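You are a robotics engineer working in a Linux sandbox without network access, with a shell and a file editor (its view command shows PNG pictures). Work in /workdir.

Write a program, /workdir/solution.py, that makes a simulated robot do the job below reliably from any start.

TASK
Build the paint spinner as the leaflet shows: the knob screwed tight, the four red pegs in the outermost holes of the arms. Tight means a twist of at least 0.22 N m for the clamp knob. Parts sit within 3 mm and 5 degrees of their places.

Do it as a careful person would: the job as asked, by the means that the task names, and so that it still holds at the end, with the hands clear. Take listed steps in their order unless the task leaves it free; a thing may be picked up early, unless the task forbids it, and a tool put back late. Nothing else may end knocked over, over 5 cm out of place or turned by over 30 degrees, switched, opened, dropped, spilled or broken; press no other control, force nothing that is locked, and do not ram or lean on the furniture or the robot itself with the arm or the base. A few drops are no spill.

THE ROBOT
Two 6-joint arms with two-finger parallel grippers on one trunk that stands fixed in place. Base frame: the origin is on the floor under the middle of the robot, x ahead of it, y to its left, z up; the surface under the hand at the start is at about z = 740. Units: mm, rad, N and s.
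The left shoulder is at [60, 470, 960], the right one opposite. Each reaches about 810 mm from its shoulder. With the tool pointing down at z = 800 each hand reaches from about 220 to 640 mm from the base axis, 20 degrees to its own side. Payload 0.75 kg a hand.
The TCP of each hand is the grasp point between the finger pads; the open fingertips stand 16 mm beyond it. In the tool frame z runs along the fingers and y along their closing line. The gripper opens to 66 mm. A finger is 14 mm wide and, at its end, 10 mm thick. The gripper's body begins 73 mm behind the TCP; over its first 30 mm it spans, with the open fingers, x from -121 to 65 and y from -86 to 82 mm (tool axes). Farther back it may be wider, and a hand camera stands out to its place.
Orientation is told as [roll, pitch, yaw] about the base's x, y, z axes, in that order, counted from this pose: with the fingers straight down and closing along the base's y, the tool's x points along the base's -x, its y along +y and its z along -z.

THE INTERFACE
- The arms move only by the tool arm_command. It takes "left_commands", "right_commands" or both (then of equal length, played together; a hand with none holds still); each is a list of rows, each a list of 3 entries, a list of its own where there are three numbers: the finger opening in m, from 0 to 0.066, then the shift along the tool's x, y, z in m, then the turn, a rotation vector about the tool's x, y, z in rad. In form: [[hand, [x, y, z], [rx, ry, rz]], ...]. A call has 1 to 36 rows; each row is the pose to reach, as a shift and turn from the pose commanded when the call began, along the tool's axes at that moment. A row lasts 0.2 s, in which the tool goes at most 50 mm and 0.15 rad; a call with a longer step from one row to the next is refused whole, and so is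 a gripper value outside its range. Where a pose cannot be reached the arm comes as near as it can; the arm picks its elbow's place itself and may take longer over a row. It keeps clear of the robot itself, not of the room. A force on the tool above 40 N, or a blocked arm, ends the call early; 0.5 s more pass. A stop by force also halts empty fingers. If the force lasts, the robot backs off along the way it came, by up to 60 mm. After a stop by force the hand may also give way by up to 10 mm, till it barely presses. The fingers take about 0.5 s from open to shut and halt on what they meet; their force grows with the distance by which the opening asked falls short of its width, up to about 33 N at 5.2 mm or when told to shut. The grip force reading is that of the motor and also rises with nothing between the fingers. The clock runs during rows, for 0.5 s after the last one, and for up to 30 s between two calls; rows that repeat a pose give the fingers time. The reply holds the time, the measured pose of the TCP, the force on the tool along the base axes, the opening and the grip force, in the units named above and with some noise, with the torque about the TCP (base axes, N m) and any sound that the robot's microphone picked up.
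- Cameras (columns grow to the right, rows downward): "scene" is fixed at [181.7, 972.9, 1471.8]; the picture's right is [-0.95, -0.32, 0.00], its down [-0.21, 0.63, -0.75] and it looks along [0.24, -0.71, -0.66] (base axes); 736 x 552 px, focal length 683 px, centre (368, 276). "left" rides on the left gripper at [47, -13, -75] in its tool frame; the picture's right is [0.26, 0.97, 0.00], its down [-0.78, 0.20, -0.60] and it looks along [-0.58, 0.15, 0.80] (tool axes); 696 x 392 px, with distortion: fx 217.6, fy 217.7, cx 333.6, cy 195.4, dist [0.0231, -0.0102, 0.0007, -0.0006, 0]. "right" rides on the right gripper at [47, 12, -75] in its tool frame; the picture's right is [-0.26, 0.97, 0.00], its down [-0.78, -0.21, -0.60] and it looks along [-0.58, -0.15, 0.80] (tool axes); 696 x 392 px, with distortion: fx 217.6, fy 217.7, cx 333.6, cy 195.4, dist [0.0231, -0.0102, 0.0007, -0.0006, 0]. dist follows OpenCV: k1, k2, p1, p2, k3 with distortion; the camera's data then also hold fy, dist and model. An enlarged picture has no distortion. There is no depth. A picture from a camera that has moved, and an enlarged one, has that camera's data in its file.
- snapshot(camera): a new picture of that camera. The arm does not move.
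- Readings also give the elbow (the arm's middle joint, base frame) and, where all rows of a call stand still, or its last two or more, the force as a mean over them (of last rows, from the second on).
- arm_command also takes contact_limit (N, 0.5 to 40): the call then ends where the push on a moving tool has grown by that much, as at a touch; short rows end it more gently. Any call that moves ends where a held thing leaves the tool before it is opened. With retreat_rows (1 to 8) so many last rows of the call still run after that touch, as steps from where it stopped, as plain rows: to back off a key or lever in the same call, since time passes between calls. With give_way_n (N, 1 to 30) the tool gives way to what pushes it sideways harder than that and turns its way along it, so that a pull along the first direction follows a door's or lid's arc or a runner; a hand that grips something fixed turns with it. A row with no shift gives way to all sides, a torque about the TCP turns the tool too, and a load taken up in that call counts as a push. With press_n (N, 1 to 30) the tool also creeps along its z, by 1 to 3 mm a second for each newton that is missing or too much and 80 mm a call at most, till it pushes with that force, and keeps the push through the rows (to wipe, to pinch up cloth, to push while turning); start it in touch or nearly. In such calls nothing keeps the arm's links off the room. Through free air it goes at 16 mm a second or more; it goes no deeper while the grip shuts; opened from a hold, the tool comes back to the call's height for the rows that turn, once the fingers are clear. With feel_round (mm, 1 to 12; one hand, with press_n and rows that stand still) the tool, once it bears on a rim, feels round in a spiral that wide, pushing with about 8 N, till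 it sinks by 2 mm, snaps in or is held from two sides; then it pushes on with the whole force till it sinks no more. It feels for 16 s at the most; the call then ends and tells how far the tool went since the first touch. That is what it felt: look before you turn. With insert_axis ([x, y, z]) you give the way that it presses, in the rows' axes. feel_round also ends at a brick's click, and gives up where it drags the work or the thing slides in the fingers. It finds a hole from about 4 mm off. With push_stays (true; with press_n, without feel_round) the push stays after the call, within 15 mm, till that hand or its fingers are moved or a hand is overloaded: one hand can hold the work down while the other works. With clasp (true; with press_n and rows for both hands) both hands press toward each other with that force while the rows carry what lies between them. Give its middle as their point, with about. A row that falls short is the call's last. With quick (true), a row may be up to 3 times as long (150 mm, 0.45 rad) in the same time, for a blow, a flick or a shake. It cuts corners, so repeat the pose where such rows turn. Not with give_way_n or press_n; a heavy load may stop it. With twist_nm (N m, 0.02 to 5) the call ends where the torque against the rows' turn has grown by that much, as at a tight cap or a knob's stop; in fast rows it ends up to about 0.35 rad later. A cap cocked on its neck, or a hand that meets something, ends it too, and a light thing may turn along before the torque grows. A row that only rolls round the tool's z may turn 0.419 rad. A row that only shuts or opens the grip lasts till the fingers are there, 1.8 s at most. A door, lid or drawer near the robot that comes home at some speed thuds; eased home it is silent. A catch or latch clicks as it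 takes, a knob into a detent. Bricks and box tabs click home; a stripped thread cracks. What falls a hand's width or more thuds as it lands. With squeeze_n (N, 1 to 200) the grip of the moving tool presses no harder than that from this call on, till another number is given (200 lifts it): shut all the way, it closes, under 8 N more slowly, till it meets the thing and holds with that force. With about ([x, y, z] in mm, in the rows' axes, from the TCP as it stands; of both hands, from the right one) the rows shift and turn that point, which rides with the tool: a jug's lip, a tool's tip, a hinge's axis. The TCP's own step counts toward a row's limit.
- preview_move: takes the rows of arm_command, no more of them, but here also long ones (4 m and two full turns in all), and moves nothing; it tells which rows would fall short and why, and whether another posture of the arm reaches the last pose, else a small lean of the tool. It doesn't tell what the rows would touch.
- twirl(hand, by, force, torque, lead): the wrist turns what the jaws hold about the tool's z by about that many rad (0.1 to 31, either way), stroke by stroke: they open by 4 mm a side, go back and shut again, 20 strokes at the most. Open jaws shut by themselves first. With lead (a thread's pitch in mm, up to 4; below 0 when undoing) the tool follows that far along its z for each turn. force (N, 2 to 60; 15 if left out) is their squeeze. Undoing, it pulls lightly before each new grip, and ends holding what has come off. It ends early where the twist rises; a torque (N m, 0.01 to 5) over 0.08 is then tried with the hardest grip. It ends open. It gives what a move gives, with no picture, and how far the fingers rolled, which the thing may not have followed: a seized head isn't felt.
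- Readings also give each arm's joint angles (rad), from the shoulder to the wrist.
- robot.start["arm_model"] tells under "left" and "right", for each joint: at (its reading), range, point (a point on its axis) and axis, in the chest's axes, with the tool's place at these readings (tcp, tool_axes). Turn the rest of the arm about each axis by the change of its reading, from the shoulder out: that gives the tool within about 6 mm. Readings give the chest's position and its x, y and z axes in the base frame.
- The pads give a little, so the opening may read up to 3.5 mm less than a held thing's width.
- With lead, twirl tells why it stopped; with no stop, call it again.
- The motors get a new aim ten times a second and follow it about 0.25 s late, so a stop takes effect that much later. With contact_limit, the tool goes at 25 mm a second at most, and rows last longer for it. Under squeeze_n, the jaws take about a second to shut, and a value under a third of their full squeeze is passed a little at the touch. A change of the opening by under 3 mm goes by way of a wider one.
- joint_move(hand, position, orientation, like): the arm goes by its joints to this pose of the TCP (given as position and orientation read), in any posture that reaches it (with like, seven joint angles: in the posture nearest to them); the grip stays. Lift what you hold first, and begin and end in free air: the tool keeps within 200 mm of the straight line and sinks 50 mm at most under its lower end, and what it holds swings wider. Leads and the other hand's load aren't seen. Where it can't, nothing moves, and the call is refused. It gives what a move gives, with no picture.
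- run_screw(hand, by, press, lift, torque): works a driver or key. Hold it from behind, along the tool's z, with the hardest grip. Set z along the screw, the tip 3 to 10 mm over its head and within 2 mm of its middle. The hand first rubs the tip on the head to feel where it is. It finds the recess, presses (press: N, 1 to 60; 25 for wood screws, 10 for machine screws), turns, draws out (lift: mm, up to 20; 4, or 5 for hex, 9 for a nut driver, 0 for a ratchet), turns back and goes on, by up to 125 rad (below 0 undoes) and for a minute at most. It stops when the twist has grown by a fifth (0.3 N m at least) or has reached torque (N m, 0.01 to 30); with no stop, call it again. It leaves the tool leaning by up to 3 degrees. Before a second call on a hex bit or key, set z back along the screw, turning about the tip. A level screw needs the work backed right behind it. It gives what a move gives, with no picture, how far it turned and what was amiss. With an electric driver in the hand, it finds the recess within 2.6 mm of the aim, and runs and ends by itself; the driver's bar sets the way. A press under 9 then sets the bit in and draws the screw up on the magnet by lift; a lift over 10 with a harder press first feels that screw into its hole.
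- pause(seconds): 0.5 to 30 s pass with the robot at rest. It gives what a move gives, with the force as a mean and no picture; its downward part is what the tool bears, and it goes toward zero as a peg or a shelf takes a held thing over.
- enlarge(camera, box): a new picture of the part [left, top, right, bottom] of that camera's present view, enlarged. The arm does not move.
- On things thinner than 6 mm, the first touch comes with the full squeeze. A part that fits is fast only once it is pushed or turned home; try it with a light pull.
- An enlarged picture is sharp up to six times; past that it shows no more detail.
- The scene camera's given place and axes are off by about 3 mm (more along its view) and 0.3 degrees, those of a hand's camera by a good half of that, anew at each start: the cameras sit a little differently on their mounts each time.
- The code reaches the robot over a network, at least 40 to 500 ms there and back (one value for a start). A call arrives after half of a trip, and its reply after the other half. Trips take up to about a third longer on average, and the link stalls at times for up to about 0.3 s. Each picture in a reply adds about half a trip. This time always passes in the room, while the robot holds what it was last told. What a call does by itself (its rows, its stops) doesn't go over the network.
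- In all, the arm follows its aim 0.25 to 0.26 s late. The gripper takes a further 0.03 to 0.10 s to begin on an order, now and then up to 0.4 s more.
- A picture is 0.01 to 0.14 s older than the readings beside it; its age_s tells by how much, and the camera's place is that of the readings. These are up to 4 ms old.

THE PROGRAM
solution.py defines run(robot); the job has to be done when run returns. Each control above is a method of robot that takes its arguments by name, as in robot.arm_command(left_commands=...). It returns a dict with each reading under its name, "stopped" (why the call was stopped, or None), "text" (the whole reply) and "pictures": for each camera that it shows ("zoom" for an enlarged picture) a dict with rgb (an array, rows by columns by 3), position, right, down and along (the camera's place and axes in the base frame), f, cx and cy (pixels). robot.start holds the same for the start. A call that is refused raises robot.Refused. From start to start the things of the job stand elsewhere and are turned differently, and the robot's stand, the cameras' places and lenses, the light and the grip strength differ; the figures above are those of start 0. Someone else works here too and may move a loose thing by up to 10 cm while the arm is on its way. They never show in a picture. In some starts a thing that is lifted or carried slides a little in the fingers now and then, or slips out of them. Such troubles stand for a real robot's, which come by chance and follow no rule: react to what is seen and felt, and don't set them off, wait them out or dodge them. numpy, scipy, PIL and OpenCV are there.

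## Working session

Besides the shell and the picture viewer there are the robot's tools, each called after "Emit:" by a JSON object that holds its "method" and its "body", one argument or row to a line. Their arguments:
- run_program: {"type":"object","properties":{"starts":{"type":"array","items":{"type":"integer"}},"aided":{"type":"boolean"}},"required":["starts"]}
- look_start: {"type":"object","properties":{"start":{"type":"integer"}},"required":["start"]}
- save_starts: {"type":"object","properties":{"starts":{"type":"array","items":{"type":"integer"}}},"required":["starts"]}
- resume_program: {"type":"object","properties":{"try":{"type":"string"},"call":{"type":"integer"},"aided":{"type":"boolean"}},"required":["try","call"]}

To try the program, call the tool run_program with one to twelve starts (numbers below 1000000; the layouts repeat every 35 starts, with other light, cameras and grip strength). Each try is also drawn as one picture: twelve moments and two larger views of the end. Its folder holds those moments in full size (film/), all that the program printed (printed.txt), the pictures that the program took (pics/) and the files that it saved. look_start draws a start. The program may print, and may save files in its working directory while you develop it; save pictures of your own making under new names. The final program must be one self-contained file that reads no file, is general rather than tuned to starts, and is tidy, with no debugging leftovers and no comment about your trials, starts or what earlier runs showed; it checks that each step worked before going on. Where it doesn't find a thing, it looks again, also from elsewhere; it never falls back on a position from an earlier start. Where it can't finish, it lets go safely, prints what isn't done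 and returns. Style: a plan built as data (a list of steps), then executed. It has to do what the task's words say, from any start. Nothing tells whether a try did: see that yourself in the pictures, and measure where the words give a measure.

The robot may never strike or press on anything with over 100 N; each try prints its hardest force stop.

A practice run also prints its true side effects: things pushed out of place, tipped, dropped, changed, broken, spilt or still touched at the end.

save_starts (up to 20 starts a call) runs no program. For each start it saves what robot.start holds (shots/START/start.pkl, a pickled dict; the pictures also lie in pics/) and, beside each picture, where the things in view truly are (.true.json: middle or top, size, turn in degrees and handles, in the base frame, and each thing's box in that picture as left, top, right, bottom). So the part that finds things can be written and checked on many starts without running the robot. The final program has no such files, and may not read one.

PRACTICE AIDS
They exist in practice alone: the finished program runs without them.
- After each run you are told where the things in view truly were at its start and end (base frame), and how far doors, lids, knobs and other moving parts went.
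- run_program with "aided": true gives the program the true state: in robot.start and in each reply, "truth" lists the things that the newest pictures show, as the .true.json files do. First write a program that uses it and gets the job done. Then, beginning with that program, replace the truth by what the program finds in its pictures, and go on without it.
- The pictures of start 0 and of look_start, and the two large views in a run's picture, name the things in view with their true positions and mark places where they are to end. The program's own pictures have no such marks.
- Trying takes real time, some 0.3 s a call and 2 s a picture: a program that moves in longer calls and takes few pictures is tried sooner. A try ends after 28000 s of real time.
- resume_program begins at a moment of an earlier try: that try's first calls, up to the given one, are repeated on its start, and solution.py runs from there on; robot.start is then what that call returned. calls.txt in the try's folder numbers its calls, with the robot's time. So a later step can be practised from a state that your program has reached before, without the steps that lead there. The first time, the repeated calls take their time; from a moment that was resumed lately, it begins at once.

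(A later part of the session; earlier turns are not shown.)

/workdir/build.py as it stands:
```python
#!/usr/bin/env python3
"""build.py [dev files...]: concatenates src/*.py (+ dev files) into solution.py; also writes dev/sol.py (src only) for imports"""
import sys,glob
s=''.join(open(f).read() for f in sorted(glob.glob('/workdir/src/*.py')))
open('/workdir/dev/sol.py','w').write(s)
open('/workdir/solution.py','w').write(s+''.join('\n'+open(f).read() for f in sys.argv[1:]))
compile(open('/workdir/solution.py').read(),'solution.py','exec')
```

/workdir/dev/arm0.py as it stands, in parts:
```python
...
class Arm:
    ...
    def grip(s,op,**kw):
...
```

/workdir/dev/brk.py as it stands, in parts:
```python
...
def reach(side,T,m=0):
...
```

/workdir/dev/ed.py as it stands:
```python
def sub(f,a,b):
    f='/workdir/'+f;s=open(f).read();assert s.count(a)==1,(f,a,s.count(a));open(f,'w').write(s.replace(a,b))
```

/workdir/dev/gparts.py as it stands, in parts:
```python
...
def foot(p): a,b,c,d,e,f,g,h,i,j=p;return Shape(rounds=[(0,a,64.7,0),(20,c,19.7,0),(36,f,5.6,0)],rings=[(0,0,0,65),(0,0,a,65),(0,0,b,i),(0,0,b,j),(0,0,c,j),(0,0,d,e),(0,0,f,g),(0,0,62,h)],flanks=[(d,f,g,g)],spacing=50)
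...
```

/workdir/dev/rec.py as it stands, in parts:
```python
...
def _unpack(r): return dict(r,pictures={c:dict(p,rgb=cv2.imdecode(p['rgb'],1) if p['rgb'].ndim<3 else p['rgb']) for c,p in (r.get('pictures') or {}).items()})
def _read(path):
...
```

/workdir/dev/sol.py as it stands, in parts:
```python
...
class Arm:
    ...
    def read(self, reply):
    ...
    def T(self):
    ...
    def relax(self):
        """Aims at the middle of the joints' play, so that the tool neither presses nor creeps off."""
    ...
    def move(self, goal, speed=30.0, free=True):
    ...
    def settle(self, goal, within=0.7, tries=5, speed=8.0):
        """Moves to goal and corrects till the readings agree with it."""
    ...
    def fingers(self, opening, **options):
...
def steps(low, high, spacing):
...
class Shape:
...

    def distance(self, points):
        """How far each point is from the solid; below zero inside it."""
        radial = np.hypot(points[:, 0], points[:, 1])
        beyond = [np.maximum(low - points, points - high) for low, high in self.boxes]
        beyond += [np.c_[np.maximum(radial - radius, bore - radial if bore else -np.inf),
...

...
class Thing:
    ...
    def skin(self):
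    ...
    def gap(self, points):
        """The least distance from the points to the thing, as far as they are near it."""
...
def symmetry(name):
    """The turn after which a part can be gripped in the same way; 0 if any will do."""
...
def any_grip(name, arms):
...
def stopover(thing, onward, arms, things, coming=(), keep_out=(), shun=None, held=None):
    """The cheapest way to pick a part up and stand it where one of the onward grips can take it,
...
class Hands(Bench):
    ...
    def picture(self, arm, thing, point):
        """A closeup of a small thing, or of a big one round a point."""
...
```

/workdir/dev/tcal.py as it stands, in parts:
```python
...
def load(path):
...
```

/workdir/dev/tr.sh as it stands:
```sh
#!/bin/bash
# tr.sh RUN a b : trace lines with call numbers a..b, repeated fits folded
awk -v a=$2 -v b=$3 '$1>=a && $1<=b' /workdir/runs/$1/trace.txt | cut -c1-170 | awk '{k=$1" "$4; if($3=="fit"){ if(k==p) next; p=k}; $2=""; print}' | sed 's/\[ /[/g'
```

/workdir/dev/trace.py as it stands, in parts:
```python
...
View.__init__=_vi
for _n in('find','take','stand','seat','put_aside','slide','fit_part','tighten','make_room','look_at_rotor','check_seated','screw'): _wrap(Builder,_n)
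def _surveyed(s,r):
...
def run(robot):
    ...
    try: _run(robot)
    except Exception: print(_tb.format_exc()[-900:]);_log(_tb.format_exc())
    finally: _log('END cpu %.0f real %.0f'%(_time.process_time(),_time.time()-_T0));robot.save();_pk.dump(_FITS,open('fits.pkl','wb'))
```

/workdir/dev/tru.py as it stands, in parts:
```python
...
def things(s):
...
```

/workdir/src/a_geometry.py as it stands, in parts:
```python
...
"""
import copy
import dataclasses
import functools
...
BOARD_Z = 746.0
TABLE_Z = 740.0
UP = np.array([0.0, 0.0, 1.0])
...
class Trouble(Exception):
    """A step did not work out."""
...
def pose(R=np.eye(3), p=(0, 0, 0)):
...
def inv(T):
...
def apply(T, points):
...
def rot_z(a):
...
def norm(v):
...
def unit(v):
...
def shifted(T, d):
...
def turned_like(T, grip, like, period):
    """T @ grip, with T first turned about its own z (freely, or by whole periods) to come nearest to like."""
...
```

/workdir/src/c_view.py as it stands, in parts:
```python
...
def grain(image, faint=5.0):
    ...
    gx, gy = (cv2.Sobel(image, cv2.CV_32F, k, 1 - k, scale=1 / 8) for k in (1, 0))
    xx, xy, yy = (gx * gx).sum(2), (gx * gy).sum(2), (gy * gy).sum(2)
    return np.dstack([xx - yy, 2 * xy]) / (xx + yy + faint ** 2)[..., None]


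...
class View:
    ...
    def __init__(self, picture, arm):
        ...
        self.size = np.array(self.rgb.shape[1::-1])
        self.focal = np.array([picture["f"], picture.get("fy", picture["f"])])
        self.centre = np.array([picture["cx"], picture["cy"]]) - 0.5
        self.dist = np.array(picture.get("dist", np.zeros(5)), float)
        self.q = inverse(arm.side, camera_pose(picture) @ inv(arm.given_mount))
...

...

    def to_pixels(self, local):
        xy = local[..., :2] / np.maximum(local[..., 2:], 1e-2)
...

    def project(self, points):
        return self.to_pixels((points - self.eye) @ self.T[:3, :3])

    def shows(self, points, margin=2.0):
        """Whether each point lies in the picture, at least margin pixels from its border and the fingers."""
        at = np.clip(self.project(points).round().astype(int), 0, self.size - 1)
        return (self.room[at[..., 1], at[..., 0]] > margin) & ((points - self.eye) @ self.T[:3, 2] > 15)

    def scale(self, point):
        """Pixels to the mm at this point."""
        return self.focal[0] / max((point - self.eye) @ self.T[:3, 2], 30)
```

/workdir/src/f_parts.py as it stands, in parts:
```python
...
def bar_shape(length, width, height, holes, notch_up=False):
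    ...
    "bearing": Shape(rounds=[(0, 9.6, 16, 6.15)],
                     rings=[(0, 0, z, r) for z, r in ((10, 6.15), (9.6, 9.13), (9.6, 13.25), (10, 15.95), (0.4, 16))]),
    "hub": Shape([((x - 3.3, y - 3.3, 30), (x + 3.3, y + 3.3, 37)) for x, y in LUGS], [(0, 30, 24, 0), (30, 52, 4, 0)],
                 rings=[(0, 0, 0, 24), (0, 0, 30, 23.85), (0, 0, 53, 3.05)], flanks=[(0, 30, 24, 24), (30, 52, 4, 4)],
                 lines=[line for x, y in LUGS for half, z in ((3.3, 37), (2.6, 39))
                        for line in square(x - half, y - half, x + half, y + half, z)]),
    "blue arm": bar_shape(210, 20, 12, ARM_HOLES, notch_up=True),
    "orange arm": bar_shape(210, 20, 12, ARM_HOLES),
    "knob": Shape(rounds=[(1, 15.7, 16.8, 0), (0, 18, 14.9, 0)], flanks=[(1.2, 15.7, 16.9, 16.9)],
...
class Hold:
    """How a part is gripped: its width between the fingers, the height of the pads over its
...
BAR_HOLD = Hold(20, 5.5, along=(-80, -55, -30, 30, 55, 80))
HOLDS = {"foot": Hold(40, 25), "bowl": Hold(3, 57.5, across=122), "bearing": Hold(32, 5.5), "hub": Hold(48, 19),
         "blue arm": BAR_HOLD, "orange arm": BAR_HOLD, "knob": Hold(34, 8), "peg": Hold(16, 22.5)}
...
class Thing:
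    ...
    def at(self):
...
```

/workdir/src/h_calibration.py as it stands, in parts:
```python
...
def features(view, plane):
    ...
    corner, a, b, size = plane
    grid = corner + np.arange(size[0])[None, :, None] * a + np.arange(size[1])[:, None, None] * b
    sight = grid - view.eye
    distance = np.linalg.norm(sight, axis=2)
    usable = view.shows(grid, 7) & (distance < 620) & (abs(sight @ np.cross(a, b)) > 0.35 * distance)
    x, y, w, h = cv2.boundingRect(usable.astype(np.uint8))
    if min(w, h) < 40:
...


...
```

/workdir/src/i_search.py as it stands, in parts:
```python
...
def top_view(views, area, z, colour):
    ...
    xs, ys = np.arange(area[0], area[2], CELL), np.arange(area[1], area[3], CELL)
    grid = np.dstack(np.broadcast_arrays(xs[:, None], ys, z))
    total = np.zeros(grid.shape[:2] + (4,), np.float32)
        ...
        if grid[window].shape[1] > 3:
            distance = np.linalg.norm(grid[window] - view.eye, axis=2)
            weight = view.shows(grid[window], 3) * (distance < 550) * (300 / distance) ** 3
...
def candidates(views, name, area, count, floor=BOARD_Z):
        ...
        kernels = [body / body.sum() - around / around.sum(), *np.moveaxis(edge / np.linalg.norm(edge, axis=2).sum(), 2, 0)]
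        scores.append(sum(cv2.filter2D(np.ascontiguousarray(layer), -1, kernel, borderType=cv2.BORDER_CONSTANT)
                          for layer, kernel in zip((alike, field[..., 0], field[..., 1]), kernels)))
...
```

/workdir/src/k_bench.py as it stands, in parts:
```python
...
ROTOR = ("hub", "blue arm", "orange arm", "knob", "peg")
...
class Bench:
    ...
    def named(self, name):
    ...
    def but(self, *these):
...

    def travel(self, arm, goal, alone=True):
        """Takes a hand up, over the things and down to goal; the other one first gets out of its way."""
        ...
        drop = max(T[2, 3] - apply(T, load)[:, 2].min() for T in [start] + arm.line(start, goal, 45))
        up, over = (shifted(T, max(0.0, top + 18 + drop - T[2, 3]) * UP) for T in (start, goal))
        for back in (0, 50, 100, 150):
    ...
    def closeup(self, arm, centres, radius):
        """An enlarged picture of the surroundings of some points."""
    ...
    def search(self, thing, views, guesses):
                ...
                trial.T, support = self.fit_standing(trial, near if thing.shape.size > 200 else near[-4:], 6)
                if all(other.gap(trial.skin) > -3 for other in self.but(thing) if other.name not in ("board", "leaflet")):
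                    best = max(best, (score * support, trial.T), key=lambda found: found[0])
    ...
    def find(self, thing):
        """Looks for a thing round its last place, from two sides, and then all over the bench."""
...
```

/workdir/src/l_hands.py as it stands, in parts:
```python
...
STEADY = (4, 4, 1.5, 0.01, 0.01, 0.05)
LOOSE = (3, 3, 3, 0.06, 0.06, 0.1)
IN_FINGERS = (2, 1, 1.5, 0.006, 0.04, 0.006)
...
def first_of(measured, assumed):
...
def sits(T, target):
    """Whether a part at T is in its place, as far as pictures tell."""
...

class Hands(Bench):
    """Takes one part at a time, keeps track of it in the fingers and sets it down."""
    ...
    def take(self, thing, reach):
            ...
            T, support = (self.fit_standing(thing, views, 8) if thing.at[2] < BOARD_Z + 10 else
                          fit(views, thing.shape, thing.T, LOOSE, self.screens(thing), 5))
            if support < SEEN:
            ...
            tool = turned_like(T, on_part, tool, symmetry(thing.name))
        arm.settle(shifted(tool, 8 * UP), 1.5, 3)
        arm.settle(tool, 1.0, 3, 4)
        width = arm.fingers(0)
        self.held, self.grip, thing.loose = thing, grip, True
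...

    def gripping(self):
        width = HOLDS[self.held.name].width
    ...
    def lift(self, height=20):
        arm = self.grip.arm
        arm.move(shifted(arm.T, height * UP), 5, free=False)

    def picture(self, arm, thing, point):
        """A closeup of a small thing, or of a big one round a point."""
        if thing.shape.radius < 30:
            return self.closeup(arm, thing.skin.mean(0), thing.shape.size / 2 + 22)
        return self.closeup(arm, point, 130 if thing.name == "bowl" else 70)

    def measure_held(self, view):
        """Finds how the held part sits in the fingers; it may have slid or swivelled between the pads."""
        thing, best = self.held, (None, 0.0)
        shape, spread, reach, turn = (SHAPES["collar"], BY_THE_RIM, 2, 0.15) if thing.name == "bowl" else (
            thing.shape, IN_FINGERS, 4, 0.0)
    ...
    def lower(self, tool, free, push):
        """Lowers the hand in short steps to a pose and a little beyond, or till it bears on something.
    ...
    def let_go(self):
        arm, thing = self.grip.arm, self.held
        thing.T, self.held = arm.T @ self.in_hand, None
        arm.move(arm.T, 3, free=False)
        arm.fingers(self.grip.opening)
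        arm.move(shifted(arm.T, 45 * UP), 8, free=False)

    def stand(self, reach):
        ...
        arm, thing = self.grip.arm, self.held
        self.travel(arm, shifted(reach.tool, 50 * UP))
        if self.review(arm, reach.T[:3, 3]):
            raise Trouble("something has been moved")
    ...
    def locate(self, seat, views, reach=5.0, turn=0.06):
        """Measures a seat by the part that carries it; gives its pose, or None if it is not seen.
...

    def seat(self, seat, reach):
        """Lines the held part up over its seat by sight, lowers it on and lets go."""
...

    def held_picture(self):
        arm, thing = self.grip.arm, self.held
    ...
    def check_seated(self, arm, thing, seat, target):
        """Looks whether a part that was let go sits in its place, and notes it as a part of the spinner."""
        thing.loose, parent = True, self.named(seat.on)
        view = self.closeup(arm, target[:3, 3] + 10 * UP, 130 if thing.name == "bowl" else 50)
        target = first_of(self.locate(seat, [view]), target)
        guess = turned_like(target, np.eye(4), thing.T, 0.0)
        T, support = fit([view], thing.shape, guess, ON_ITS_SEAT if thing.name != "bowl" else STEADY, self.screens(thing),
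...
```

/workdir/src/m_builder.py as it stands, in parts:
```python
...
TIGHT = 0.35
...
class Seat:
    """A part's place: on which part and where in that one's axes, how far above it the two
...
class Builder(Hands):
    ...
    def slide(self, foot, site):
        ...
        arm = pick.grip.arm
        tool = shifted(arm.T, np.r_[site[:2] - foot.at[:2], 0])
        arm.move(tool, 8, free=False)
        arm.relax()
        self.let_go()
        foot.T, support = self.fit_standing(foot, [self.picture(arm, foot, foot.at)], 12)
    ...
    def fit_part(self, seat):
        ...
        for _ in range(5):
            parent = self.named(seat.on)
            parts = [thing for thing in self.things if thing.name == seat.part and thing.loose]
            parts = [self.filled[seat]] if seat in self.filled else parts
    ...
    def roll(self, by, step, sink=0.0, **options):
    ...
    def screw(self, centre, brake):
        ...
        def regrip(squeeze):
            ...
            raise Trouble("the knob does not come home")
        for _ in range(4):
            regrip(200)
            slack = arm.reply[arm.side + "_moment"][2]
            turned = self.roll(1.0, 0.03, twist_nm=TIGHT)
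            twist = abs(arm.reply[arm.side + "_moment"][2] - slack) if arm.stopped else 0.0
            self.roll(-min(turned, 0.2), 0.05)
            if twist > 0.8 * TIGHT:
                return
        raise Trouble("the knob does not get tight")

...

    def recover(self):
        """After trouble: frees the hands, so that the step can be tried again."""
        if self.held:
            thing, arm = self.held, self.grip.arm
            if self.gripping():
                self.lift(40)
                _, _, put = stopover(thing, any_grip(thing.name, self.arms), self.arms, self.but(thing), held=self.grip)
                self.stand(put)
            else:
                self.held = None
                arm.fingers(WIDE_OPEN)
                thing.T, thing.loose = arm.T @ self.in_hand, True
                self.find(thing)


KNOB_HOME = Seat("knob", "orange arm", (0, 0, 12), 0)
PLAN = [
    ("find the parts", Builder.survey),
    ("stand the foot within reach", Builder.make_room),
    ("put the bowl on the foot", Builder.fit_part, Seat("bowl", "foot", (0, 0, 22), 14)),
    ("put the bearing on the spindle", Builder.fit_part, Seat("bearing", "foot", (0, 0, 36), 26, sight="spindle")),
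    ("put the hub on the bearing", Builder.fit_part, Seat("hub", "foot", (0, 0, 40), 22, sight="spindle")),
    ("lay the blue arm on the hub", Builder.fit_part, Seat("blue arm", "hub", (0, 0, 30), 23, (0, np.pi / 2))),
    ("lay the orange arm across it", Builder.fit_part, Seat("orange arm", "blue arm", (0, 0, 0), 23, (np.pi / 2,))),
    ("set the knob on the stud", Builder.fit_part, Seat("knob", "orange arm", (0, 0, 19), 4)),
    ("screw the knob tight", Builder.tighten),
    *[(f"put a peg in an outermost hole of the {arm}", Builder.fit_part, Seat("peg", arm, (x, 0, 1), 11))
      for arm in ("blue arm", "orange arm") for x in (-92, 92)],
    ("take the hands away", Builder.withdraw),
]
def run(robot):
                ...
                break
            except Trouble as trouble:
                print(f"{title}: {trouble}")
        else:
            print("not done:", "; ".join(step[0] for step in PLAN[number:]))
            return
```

View /workdir/tmp/a.png

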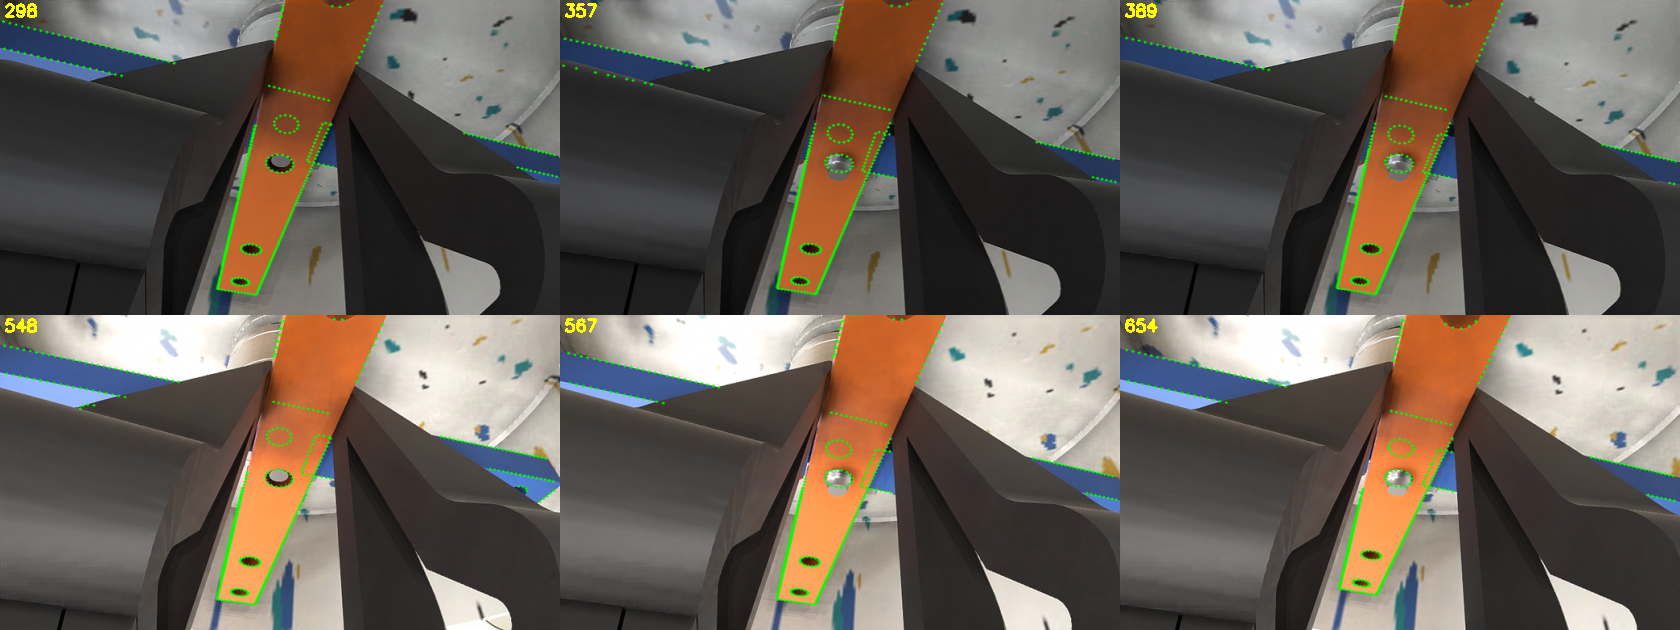

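```bash
cd /workdir && ls -d runs/008*; python3 - <<'E'
import pickle,glob,numpy as np
for d in glob.glob('/workdir/runs/008*'):
    L=pickle.load(open(d+'/log.pkl','rb'))
    for i,(n,k,r) in enumerate(L):
        if r.get('stopped') and ('left the' in r['stopped'] or 'held' in r['stopped'] or 'slip' in r['stopped']):
            print(d,i,r['stopped'])
            for j in range(i-4,i+2):
                n,k,r=L[j];print(j,n,len(k.get('left_commands',[])),r.get('time_s'),r.get('left_position'),r.get('left_opening'),[(t['centre'],t['tilt']) for t in r.get('truth',[]) if 'bowl' in t['name']])
E
```

```text
runs/008_start4Traceback (most recent call last):
  File "<stdin>", line 3, in <module>
FileNotFoundError: [Errno 2] No such file or directory: '/workdir/runs/008_start4/log.pkl'
```

```bash
cd /workdir && ls runs/008_start4; cut -c1-220 runs/008_start4/printed.txt | tail -30; grep -n -i "left the\|slip\|lost" runs/0*/calls.txt runs/0*/printed.txt | cut -c1-250 | head
```

```text
calls.txt
film
film.png
pics
printed.txt
solution.py
  z 0 [ 0.5  0.3 -1.9] [ 0.4 -1.5  2.2]
  z -4 [ 0.7 -0.2 -5.9] [ 0.7 -1.5  1.6]
   TRUTH [('splash bowl', [403.0, 370.0, 788.0], 87.0, 0)]
grip 29.9 0.1 None
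go [289.5 181.3 905. ] [4.9] e [-0.9  0.9  4.7] F [-0.6 -0.3 -4.1]
   TRUTH [('splash bowl', [403.0, 370.0, 788.0], 87.0, 0)]
go [305.   2. 900.] [41.7] e [-34.8  16.  -16.5] F [-3.   8.2 -0.2]
go [305.    2.  788.5] [16.3, 7.0] e [-3.1  4.4 -4.5] F [-3.4  7.4  0.2]
go [305.    2.  763.5] [1.3, 0.8, 0.9, 0.7] e [-0.1  0.7  0. ] F [-3.7  7.2  0.8]
grip 29.9 24.9 None
Traceback (most recent call last):
  File "solution.py", line 73, in run
    d=pick(L,H,747.5,-1.1,50)
  File "solution.py", line 62, in pick
    A.go(down([*xy,zup],yaw),op=op,n=1);A.go(down([*xy,ztip+16+25],yaw),n=2);A.go(down([*xy,ztip+16],yaw),step=10,n=4);g=A.T[:3,3].copy();A.grip(0);A.go(down([*xy,zup],yaw),n=1);return g-[*xy,ztip+16]
                                                                                                                                                    ~~~~^^^^^^^^^^^^^^^^^^^^^^^^^
  File "solution.py", line 45, in go
    r=s.move(T,op,**kw);e=s.T[:3,3]-T[:3,3];E.append(e)
  File "solution.py", line 35, in move
    r=s.robot.arm_command(**{s.h+'_commands':rows+[rows[-1]]*hold},**kw);s.cmd=c;s.read(r)
Refused: row 1 steps farther than a row can; nothing moved
runs/008_start4/printed.txt:7:STOP stopped in row 9 (left hand): the held thing left the tool; the commanded pose is now the measured one
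```

```bash
cd /workdir && cut -c1-200 runs/008_start4/printed.txt | head -14; head -16 runs/008_start4/calls.txt | cut -c1-200
```

```text
go [ 300. -400.  980.] [1.3] e [-0.9  0.7  0.5] F [5.7 2.1 1.9]
go [302.5 462.  905. ] [2.6] e [-0.1 -2.6  0.2] F [ 5.8 -0.6  0.6]
go [302.5 462.  843. ] [2.5, 0.8] e [-0.4 -0.6 -0.3] F [ 5.1  0.1 -2.1]
go [302.5 462.  818. ] [1.5, 2.7, 0.7] e [-0.5  0.3 -0.3] F [ 0.5 -1.1 -3.9]
grip 3.9 24.9 None
go [302.5 462.  905. ] [6.3] e [-4.7  2.2 -3.6] F [ 0.5  0.2 -7.4]
STOP stopped in row 9 (left hand): the held thing left the tool; the commanded pose is now the measured one
go [289.5 181.3 905. ] [60.4] e [ 7.9 59.8 -2.7] F [ 4.4 -4.  -1.1]
go [289.5 181.3 868. ] [15.5, 4.6] e [-3.7  2.2 -1.6] F [-4.1  5.  -0.4]
go [289.5 181.3 856. ] [1.4, 1.5, 1.2, 1.8, 1.3] e [1.1 0.1 0.6] F [ 1.8 -2.2 -0.7]
  z 17 [ 0.8  0.  18.4] [ 0.7 -0.8  2.6]
  z 13 [ 0.4 -0.1 13.5] [0.2 0.9 2.7]
  z 9 [ 0.7 -0.7  9.5] [ 0.3 -0.8  2.7]
  z 5 [ 1.2 -1.   5.3] [ 0.7 -0.8  3. ]
1 2.5 s arm_command
2 6.8 s arm_command
3 8.2 s arm_command
4 9.4 s arm_command
5 11.0 s arm_command
6 12.2 s arm_command
7 13.4 s arm_command
8 15.1 s arm_command
9 16.7 s arm_command
10 19.4 s arm_command
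11 20.8 s arm_command
12 22.0 s arm_command
13 22.4 s snapshot
14 24.2 s arm_command
15 25.4 s arm_command
16 26.6 s arm_command
```

```bash
cd /workdir && python3 - <<'E'
import sys;sys.path.insert(0,'dev')
from ed import sub
# shapes
sub('src/f_parts.py','((10, 6.15), (9.6, 9.13), (9.6, 13.25), (10, 15.95), (0.4, 16))','((10, 6.05), (9.6, 8.98), (9.6, 13.03), (10, 15.7), (0.4, 15.75))')
sub('src/f_parts.py','rings=[(0, 0, 0, 24), (0, 0, 30, 23.85), (0, 0, 53, 3.05)], flanks=[(0, 30, 24, 24), (30, 52, 4, 4)]','rings=[(0, 0, 0, 23.8), (0, 0, 30, 23.65), (0, 0, 53, 3.05)], flanks=[(0, 30, 23.85, 23.85), (30, 52, 4, 4)]')
sub('src/f_parts.py','"blue arm": bar_shape(210, 20, 12','"blue arm": bar_shape(210, 19.9, 12')
sub('src/f_parts.py','"orange arm": bar_shape(210, 20, 12','"orange arm": bar_shape(210, 20.08, 12')
sub('src/f_parts.py','"foot": Hold(40, 25)','"foot": Hold(40, 28)')
# hands
s=open('src/l_hands.py').read()
a=s.index('    def seat(self');b=s.index('    def held_picture')
s=s[:a]+'''    def line_up(self, seat, tool, turn):
        """Brings the held part over its seat and measures both; gives the seat's pose and the tool's for it."""
        arm, thing, parent = self.grip.arm, self.held, self.named(seat.on)
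        over, views, target = (seat.depth + 13) * UP, [], parent.T @ pose(p=seat.at)
        if thing.name == "bowl":
            self.bring(shifted(tool, over + 20 * UP))
        else:
            self.bring(shifted(tool, over) @ pose(p=(-15, 38 * arm.sign, -30)))
            views = [self.closeup(arm, target[:3, 3], 20 if seat.sight else 45)]
            views[0].screens = [(thing.shape, arm.T @ self.in_hand)]
            target = self.locate(seat, views, 7, 0.8 if parent.name == "hub" else 0.15)
            if target is None:
                target = self.locate(seat, views, 7, 0.8)
            if target is None:
                raise Trouble(f"the {parent.name} is not seen")
        self.measure_held(self.held_picture())
        tool = turned_like(target @ turn, inv(self.in_hand), tool, symmetry(thing.name))
        arm.move(shifted(tool, over + 20 * UP), 12)
        for _ in range(3):
            arm.settle(shifted(tool, over), 1.5, 2, 6)
            view = self.held_picture()
            self.measure_held(view)
            target = first_of(self.locate(seat, views + [view], 2 if views else 6), target)
            before, tool = tool, turned_like(target @ turn, inv(self.in_hand), tool, symmetry(thing.name))
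            if norm(tool[:3, 3] - before[:3, 3]) < 5:
                break
        return target, tool

    def work_in(self, seat, tool, misses):
        """Lowers the held part on its seat.  Where it bears short of it, it is lifted a little and tried
        close by: at a fresh spot if it has missed, round about if it has entered and catches on an edge."""
        arm, caught = self.grip.arm, None
        sight = unit((apply(tool @ self.in_hand, (0, 0, 0)) - apply(tool, arm.mount[:3, 3]))[:2])
        for peck in range(9):
            if caught is None:
                aim = shifted(tool, np.r_[fresh_spot(misses, sight), 0])
                arm.settle(shifted(aim, (seat.depth + 3) * UP), 0.6, 4, 4)
            else:
                aim = shifted(tool, caught * (1, 1, 0) + 1.8 * rot_z(2.4 * peck)[:, 0])
                arm.move(shifted(aim, (caught[2] + 2.5) * UP), 3, free=False)
            self.lower(aim, seat.depth + 1, 1.5 if seat.part == "peg" else 3)
            off = arm.T[:3, 3] - tool[:3, 3]
            if off[2] < 2.8:
                break
            if off[2] > seat.depth - 3.5:
                misses.append(off[:2])
                caught = None
            elif caught is None or off[2] < caught[2] - 2:
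                caught = off
        return off[:2]

    def seat(self, seat, reach):
        """Lines the held part up over its seat by sight, lowers it on and lets go."""
        arm, thing, tool, misses = self.grip.arm, self.held, reach.tool, []
        turn = pose((inv(self.named(seat.on).T) @ reach.T)[:3, :3])
        for _ in range(4):
            target, tool = self.line_up(seat, tool, turn)
            spot = self.work_in(seat, tool, misses)
            view = self.held_picture()
            self.measure_held(view)
            target = self.recheck(seat, view, target)
            if sits(thing.T, target):
                break
            misses.append(spot)
            self.lift(tool[2, 3] + seat.depth + 10 - arm.T[2, 3])
        else:
            raise Trouble(f"the {thing.name} does not go on")
        self.let_go()
        self.check_seated(arm, thing, seat, target)

    def recheck(self, seat, view, target):
        """A seat's pose now; those on the rotor give way at a touch."""
        return first_of(self.locate(seat, [view], 3), target) if seat.on in ROTOR else target

'''+s[b:]
open('src/l_hands.py','w').write(s)
sub('src/l_hands.py','        target = first_of(self.locate(seat, [view]), target)\n','        target = self.recheck(seat, view, target)\n')
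sub('src/l_hands.py','        thing.loose, parent = True, self.named(seat.on)\n','        parent = self.named(seat.on)\n')
sub('src/l_hands.py','''class Hands(Bench):''','''def fresh_spot(misses, sight):
    """Where to try next, from the measured place of a seat; that is least sure along the line of sight."""
    grid = np.array(list(itertools.product(steps(-4, 4, 0.25), repeat=2)))

    def nearness(spots, to):
        return np.exp(-0.5 * ((spots - to) ** 2).sum(-1) / 0.8 ** 2)

    along, across = grid @ sight, grid @ (sight[::-1] * (1, -1))
    chance = np.exp(-0.5 * ((along / 1.6) ** 2 + (across / 0.9) ** 2))
    for miss in misses:
        chance *= 1 - 0.9 * nearness(grid, miss)
    return grid[(nearness(grid[:, None], grid) @ chance).argmax()]


class Hands(Bench):''')
sub('src/l_hands.py','''        arm.settle(shifted(tool, 8 * UP), 1.5, 3)
        arm.settle(tool, 1.0, 3, 4)
        width''','''        tool[2, 3] += max(0.0, min(self.floor(thing) - thing.at[2], 3))
        arm.settle(shifted(tool, 6 * UP), 1.0, 4)
        arm.move(tool, 3, free=False)
        if arm.T[2, 3] - tool[2, 3] < -0.5 or norm(arm.T[:2, 3] - tool[:2, 3]) > 1.5:
            arm.move(tool, 3, free=False)
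        arm.relax()
        width''')
sub('src/l_hands.py','''    def gripping(self):''','''    def floor(self, thing):
        """The height of the board or the table, whichever is nearer to a thing's bottom."""
        return min(BOARD_Z, TABLE_Z, key=lambda z: abs(z - thing.at[2]))

    def gripping(self):''')
sub('src/l_hands.py','''        arm.move(shifted(arm.T, height * UP), 5, free=False)

''','''        arm.move(shifted(arm.T, height * UP), 5, free=False)
        self.check_grip()

    def bring(self, goal):
        self.travel(self.grip.arm, goal)
        self.check_grip()

    def check_grip(self):
        if not self.gripping():
            raise Trouble(f"the {self.held.name} has slipped")

''')
sub('src/l_hands.py','''        thing.T, self.held = arm.T @ self.in_hand, None
        arm.move(arm.T, 3, free=False)
        arm.fingers(self.grip.opening)
''','''        thing.T, self.held = arm.T @ self.in_hand, None
        arm.relax()
        arm.fingers(self.grip.opening)
''')
sub('src/l_hands.py','        self.travel(arm, shifted(reach.tool, 50 * UP))\n','        self.bring(shifted(reach.tool, 50 * UP))\n')
sub('src/l_hands.py','LOOSE = (3, 3, 3, 0.06, 0.06, 0.1)','ASKEW = (3, 3, 3, 0.06, 0.06, 0.1)')
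sub('src/l_hands.py','thing.T, LOOSE,','thing.T, ASKEW,')
# builder
sub('src/m_builder.py','''        tool = shifted(arm.T, np.r_[site[:2] - foot.at[:2], 0])
        arm.move(tool, 8, free=False)
        arm.relax()
''','''        aim = goal = shifted(arm.T, np.r_[site[:2] - foot.at[:2], 0])
        for _ in range(4):
            arm.move(aim, 8, free=False)
            short = np.r_[goal[:2, 3] - arm.T[:2, 3], 0]
            if norm(short) < 6:
                break
            aim = shifted(aim, short * min(1.0, 30 / norm(short)))
''')
sub('src/m_builder.py','''        for _ in range(4):
            regrip(200)
            slack = arm.reply[arm.side + "_moment"][2]
            turned = self.roll(1.0, 0.03, twist_nm=TIGHT)
            twist = abs(arm.reply[arm.side + "_moment"][2] - slack) if arm.stopped else 0.0
            self.roll(-min(turned, 0.2), 0.05)
            if twist > 0.8 * TIGHT:
                return
''','''        firm = 0
        for _ in range(6):
            regrip(200)
            self.roll(1.0, 0.03, twist_nm=TIGHT)
            firm = firm + 1 if "torque" in (arm.stopped or "") else 0
            if firm == 2:
                return
''')
sub('src/m_builder.py','''Seat("orange arm", "blue arm", (0, 0, 0), 23,''','''Seat("orange arm", "blue arm", (0, 0, 0), 17,''')
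s=open('src/m_builder.py').read()
a=s.index('    def recover(self');b=s.index('KNOB_HOME = ')
s=s[:a]+'''    def recover(self):
        """After trouble: frees the hands, so that the step can be tried again."""
        if not self.held:
            return
        thing, arm = self.held, self.grip.arm
        if arm.fingers(0) < 1.2:
            thing.T, self.held = arm.T @ self.in_hand, None
            arm.move(shifted(arm.T, 30 * UP), 10)
            self.find(thing)
            return
        if arm.T[2, 3] > (thing.T @ inv(self.in_hand))[2, 3] + 30 or thing.at[2] > BOARD_Z + 10:
            arm.move(shifted(arm.T, 40 * UP), 5, free=False)
            _, _, put = stopover(thing, any_grip(thing.name, self.arms), self.arms, self.but(thing), held=self.grip)
            tool = put.tool
            self.travel(arm, shifted(tool, 50 * UP), sag=30)
        else:
            tool = turned_like(thing.T, inv(self.in_hand), arm.T, 0.0)
        self.lower(tool, 40, 3)
        self.let_go()
        self.find(thing)

    def give_up(self):
        """Leaves the bench safe: nothing in the fingers and the hands away."""
        for action in (self.recover, self.withdraw):
            with contextlib.suppress(Trouble, self.robot.Refused):
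                action()


'''+s[b:]
s=s.replace('''            except Trouble as trouble:''','''            except (Trouble, robot.Refused) as trouble:''').replace('''            print("not done:"''','''            builder.give_up()
            print("not done:"''')
open('src/m_builder.py','w').write(s)
sub('src/a_geometry.py','import copy\n','import contextlib\nimport copy\n')
sub('src/k_bench.py','def travel(self, arm, goal, alone=True):','def travel(self, arm, goal, alone=True, sag=0.0):')
sub('src/k_bench.py','top + 18 + drop','top + 18 + sag + drop')
sub('dev/trace.py',"'END cpu %.0f real %.0f'%(_time.process_time(),_time.time()-_T0)","'END cpu %.0f real %.0f rss %d'%(_time.process_time(),_time.time()-_T0,__import__('resource').getrusage(0).ru_maxrss/1000)")
sub('dev/trace.py',"'check_seated','screw'","'check_seated','screw','line_up'")
E
./build.py; cat > tmp/t.py <<'E'
import sys;sys.path.insert(0,'dev')
from an import *
import resource,cProfile,pstats
L=[]
for x in _read('/workdir/runs/027_start5/log.pkl') if 0 else __import__('an')._read('/workdir/runs/027_start5/log.pkl'):
    L.append(x)
    if len(L)>37: break
up=__import__('an')._unpack
class Fake:
    start=up(L[0][2]);n=0;Refused=ValueError
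    def __getattr__(s,name):
        def f(**k): s.n+=1;return up(L[s.n][2])
        return f
B=Builder(Fake());p=cProfile.Profile();p.runcall(B.survey);print(resource.getrusage(0).ru_maxrss/1000)
pstats.Stats(p).sort_stats('cumtime').print_stats(22)
E
python3 tmp/t.py | cut -c1-140 | grep -v "^$"; free -m
```

```text
346.056
         2930925 function calls (2911882 primitive calls) in 77.773 seconds
   Ordered by: cumulative time
   List reduced from 353 to 22 due to restriction <22>
   ncalls  tottime  percall  cumtime  percall filename:lineno(function)
        1    0.013    0.013   77.773   77.773 /workdir/dev/sol.py:1175(survey)
       10    0.336    0.034   35.207    3.521 /workdir/dev/sol.py:831(candidates)
        1    0.069    0.069   24.889   24.889 /workdir/dev/sol.py:766(calibrate)
       10    2.025    0.203   19.817    1.982 /workdir/dev/sol.py:814(top_view)
        1    0.297    0.297   18.194   18.194 /workdir/dev/sol.py:736(matches)
       34    0.072    0.002   17.506    0.515 /workdir/dev/sol.py:740(<genexpr>)
       32    1.493    0.047   17.434    0.545 /workdir/dev/sol.py:697(features)
    10977    2.974    0.000   17.284    0.002 /workdir/dev/sol.py:365(project)
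       25    0.325    0.013   16.413    0.657 /workdir/dev/sol.py:652(fit)
       13    0.006    0.000   15.077    1.160 /workdir/dev/sol.py:1131(search)
       22    0.000    0.000   14.825    0.674 /workdir/dev/sol.py:1124(fit_standing)
20935/1900    0.019    0.000   14.824    0.008 {built-in method builtins.max}
       44    0.000    0.000   14.818    0.337 /workdir/dev/sol.py:1128(<genexpr>)
    10977   11.454    0.001   14.310    0.001 /workdir/dev/sol.py:355(to_pixels)
      987    0.140    0.000   13.195    0.013 {built-in method builtins.sum}
     2499    2.441    0.001   13.066    0.005 /workdir/dev/sol.py:368(shows)
      472    0.008    0.000   12.801    0.027 /workdir/dev/sol.py:844(<genexpr>)
      354   12.608    0.036   12.608    0.036 {filter2D}
    79610    8.833    0.000    8.833    0.000 {method 'reduce' of 'numpy.ufunc' objects}
       25    0.320    0.013    8.005    0.320 /workdir/dev/sol.py:615(sweep)
      407    1.768    0.004    7.758    0.019 /workdir/dev/sol.py:307(grain)
     1291    0.402    0.000    6.052    0.005 /workdir/dev/sol.py:789(misses)
               total        used        free      shared  buff/cache   available
Mem:            3987         365        3548          13         295        3621
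Swap:              0           0           0
```

```bash
cd /workdir && python3 - <<'E'
import sys;sys.path.insert(0,'dev')
from ed import sub
sub('src/c_view.py','self.focal = np.array([picture["f"], picture.get("fy", picture["f"])])','self.focal = np.float32([picture["f"], picture.get("fy", picture["f"])])')
sub('src/c_view.py','self.centre = np.array([picture["cx"], picture["cy"]]) - 0.5','self.centre = np.float32([picture["cx"], picture["cy"]]) - 0.5')
sub('src/c_view.py','self.dist = np.array(picture.get("dist", np.zeros(5)), float)','self.dist = np.float32(picture.get("dist", np.zeros(5)))')
s=open('src/c_view.py').read()
a=s.index('    def to_pixels');b=s.index('    def scale(self')
s=s[:a]+'''    def project(self, points):
        T = self.T.astype(points.dtype)
        x, y, z = np.tensordot(T[:3, :3], points - T[:3, 3], (0, -1))
        x, y = x / np.maximum(z, 1e-2), y / np.maximum(z, 1e-2)
        if self.dist.any():
            k1, k2, p1, p2 = self.dist[:4]
            x, y = np.clip(x, -4, 4), np.clip(y, -4, 4)
            r2 = np.minimum(x * x + y * y, 4)
            radial = 1 + r2 * (k1 + k2 * r2) + 2 * (p2 * x + p1 * y)
            x, y = x * radial + p2 * r2, y * radial + p1 * r2
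        return np.clip(np.stack([x * self.focal[0] + self.centre[0], y * self.focal[1] + self.centre[1]], -1), -3e4, 3e4)

    def shows(self, points, margin=2.0):
        """Whether each point lies in the picture, at least margin pixels from its border and the fingers."""
        x, y = np.moveaxis(self.project(points).round().astype(np.int32), -1, 0)
        room = self.room[np.clip(y, 0, self.size[1] - 1), np.clip(x, 0, self.size[0] - 1)]
        return (room > margin) & (points @ self.T[:3, 2] > 15 + self.eye @ self.T[:3, 2])

'''+s[b:]
s=s.replace('''    xx, xy, yy = (gx * gx).sum(2), (gx * gy).sum(2), (gy * gy).sum(2)
''','''    xx, xy, yy = (cv2.transform(a * b, np.ones((1, 3))) for a, b in ((gx, gx), (gx, gy), (gy, gy)))
''').replace('''    return np.dstack([xx - yy, 2 * xy]) / (xx + yy + faint ** 2)[..., None]''','''    return np.dstack([xx - yy, 2 * xy]) / (xx + yy + faint ** 2)[..., None]''')
open('src/c_view.py','w').write(s)
sub('src/h_calibration.py','''    grid = corner + np.arange(size[0])[None, :, None] * a + np.arange(size[1])[:, None, None] * b
    sight = grid - view.eye
    distance = np.linalg.norm(sight, axis=2)
    usable = view.shows(grid, 7) & (distance < 620) & (abs(sight @ np.cross(a, b)) > 0.35 * distance)
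''','''    grid = np.float32(corner + np.arange(size[0])[None, :, None] * a) + np.float32(np.arange(size[1])[:, None, None] * b)
    farthest = min(620, abs((corner - view.eye) @ np.cross(a, b)) / 0.35)
    usable = view.shows(grid, 7) & (view.distance(grid) < farthest)
''')
sub('src/c_view.py','''    def scale(self''','''    def distance(self, points):
        return np.sqrt((points - self.eye.astype(points.dtype)) ** 2 @ np.ones(3, points.dtype))

    def scale(self''')
sub('src/i_search.py','grid = np.dstack(np.broadcast_arrays(xs[:, None], ys, z))','grid = np.dstack(np.broadcast_arrays(xs[:, None], ys, z)).astype(np.float32)')
sub('src/i_search.py','distance = np.linalg.norm(grid[window] - view.eye, axis=2)','distance = view.distance(grid[window])')
sub('src/i_search.py','scores.append(sum(cv2.filter2D(np.ascontiguousarray(layer), -1, kernel, borderType','scores.append(sum(cv2.filter2D(np.ascontiguousarray(layer), -1, np.float32(kernel), borderType')
E
./build.py; sed -i 's/^pstats.*/pstats.Stats(p).sort_stats("tottime").print_stats(8);print([(t.name,t.at.round(1)) for t in B.things])/' tmp/t.py; python3 tmp/t.py | cut -c1-900 | grep -v "^$"; head -1 runs/027_start5/trace.txt
```

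```text
296.308
         3276764 function calls (3257793 primitive calls) in 55.625 seconds
   Ordered by: internal time
   List reduced from 355 to 8 due to restriction <8>
   ncalls  tottime  percall  cumtime  percall filename:lineno(function)
      354   11.554    0.033   11.554    0.033 {filter2D}
    10941    4.669    0.000    7.437    0.001 /workdir/dev/sol.py:355(project)
       32    3.619    0.113    3.619    0.113 {method 'detect' of 'cv2.Feature2D' objects}
       31    2.842    0.092    2.842    0.092 {method 'compute' of 'cv2.Feature2D' objects}
     1104    2.291    0.002    2.291    0.002 {GaussianBlur}
    77592    2.255    0.000    2.255    0.000 {method 'reduce' of 'numpy.ufunc' objects}
     2495    1.512    0.001    5.685    0.002 /workdir/dev/sol.py:367(shows)
     2880    1.240    0.000    1.240    0.000 {remap}
[('board', array([442.1,  95.7, 745.7])), ('holder', array([ 549.5, -193.2,  746. ])), ('foot', array([451.9,  63.9, 747.3])), ('bowl', array([409.5, 451.6, 746. ])), ('blue arm', array([ 283.7, -369.9,  745.4])), ('orange arm', array([ 469.3, -193.9,  746. ])), ('hub', array([ 313.6, -106. ,  746.7])), ('knob', array([ 498.3, -337.2,  746. ])), ('bearing', array([355. , 226. , 746.4])), ('peg', array([ 410.7, -244.4,  744.3])), ('peg', array([ 333.5, -291.9,  745.4])), ('peg', array([ 410.8, -244.6,  745.2])), ('peg', array([321.6,  11.4, 745.2])), ('leaflet', array([650.7,  77.8, 741.1]))]
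  36   78  survey cpu 124 board[442.  96. 746.] holder[ 549. -193.  746.] foot[452.  64. 747.] bowl[409. 452. 746.] blue arm[ 284. -370.  745.] orange arm[ 469. -194.  746.] hub[ 314. -106.  746.] knob[ 498. -337.  746.] bearing[355. 226. 745.] peg[ 411. -244.  744.] peg[ 334. -292.  745.] peg[322.  11. 745.] peg[ 411. -245.  745.] leaflet[651.  78. 741.]
```

```bash
cd /workdir && python3 - <<'E'
import sys;sys.path.insert(0,'dev')
from ed import sub
sub('src/k_bench.py','''                if all(other.gap(trial.skin) > -3 for other''','''                body = np.vstack([trial.skin, trial.skin.mean(0)])
                if all(other.gap(body) > -3 for other''')
E
./build.py; cat > dev/tsurvey.py <<'E'
import sys;sys.path.insert(0,'/workdir/dev')
from an import *
import an,json
cv2.setNumThreads(1)
def survey(d):
    L=[]
    for x in an._read(d+'/log.pkl'):
        L.append(x)
        if len(L)>37: break
    class Fake:
        start=an._unpack(L[0][2]);n=0;Refused=ValueError
        def __getattr__(s,name):
            def f(**k): s.n+=1;return an._unpack(L[s.n][2])
            return f
    B=Builder(Fake());B.find=lambda t:setattr(t,'lost',1);M={}
    se=B.search
    def search(t,*a): r=se(t,*a);M[t]=r[0];return r
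    B.search=search;B.survey();tru={}
    for x in L[:36]:
        for t in x[2].get('truth',[]): tru.setdefault((t['name'],*t['centre']),t)
    out=[]
    for t in B.things[:]:
        c=[u for u in tru.values() if t.name.split()[0] in u['name'] and ('holder' in u['name'])==(t.name=='holder')]
        if t.name=='leaflet': continue
        e=min([norm(t.at[:2]-u['centre'][:2]) for u in c] or [-1]);out.append('%s %s%.0f/%.2f'%(t.name[:4],'LOST' if hasattr(t,'lost') else '',e,M[t]))
    print(d[-11:],' '.join(out),flush=True);return B
if __name__=='__main__':
    for d in sorted(sum((glob.glob('/workdir/runs/'+a) for a in sys.argv[1:]),[])): survey(d)
E
export OPENBLAS_NUM_THREADS=1; (python3 dev/tsurvey.py '027_start[012]' & python3 dev/tsurvey.py '027_start[345]'; wait)
```

```text
/027_start3 boar 5/0.68 hold 7/1.07 foot 4/1.09 bowl 3/0.83 blue 6/1.28 oran 7/1.21 hub 6/0.96 knob 5/1.07 bear 7/0.65 peg 9/0.65 peg 6/0.60 peg 6/0.58 peg LOST7/0.45
/027_start0 boar 2/0.50 hold 2/1.10 foot 2/0.99 bowl 2/0.70 blue 2/1.41 oran 2/1.40 hub 3/0.87 knob 3/1.11 bear 2/1.00 peg 2/0.85 peg 2/0.79 peg 2/0.56 peg 2/0.55
/027_start4 boar 3/0.71 hold 1/0.98 foot 3/1.14 bowl 4/0.73 blue 1/1.08 oran 1/1.17 hub 1/0.87 knob 0/1.06 bear 2/0.79 peg 2/0.85 peg 1/0.82 peg 1/0.71 peg 2/0.63
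/027_start1 boar 5/0.73 hold 5/1.05 foot 5/1.04 bowl 4/0.88 blue 5/1.36 oran 6/1.38 hub 5/0.85 knob 5/1.03 bear 5/0.95 peg 4/0.77 peg 5/0.76 peg 5/0.74 peg 5/0.73
/027_start5 boar 6/0.73 hold 4/1.09 foot 6/1.07 bowl 9/0.85 blue 2/1.20 oran 4/1.17 hub 5/1.00 knob 3/1.15 bear 7/0.93 peg 3/0.94 peg 4/0.89 peg 5/0.82 peg 5/0.58
/027_start2 boar 5/0.74 hold 4/1.13 foot 6/1.12 bowl 8/0.76 blue 3/1.28 oran 2/1.34 hub 2/0.95 knob 3/1.25 bear 6/0.69 peg 4/0.88 peg 1/0.82 peg 0/0.82 peg 4/0.69
```

```bash
cd /workdir && ./build.py dev/rec.py dev/trace.py
```

```text
(no output)
```

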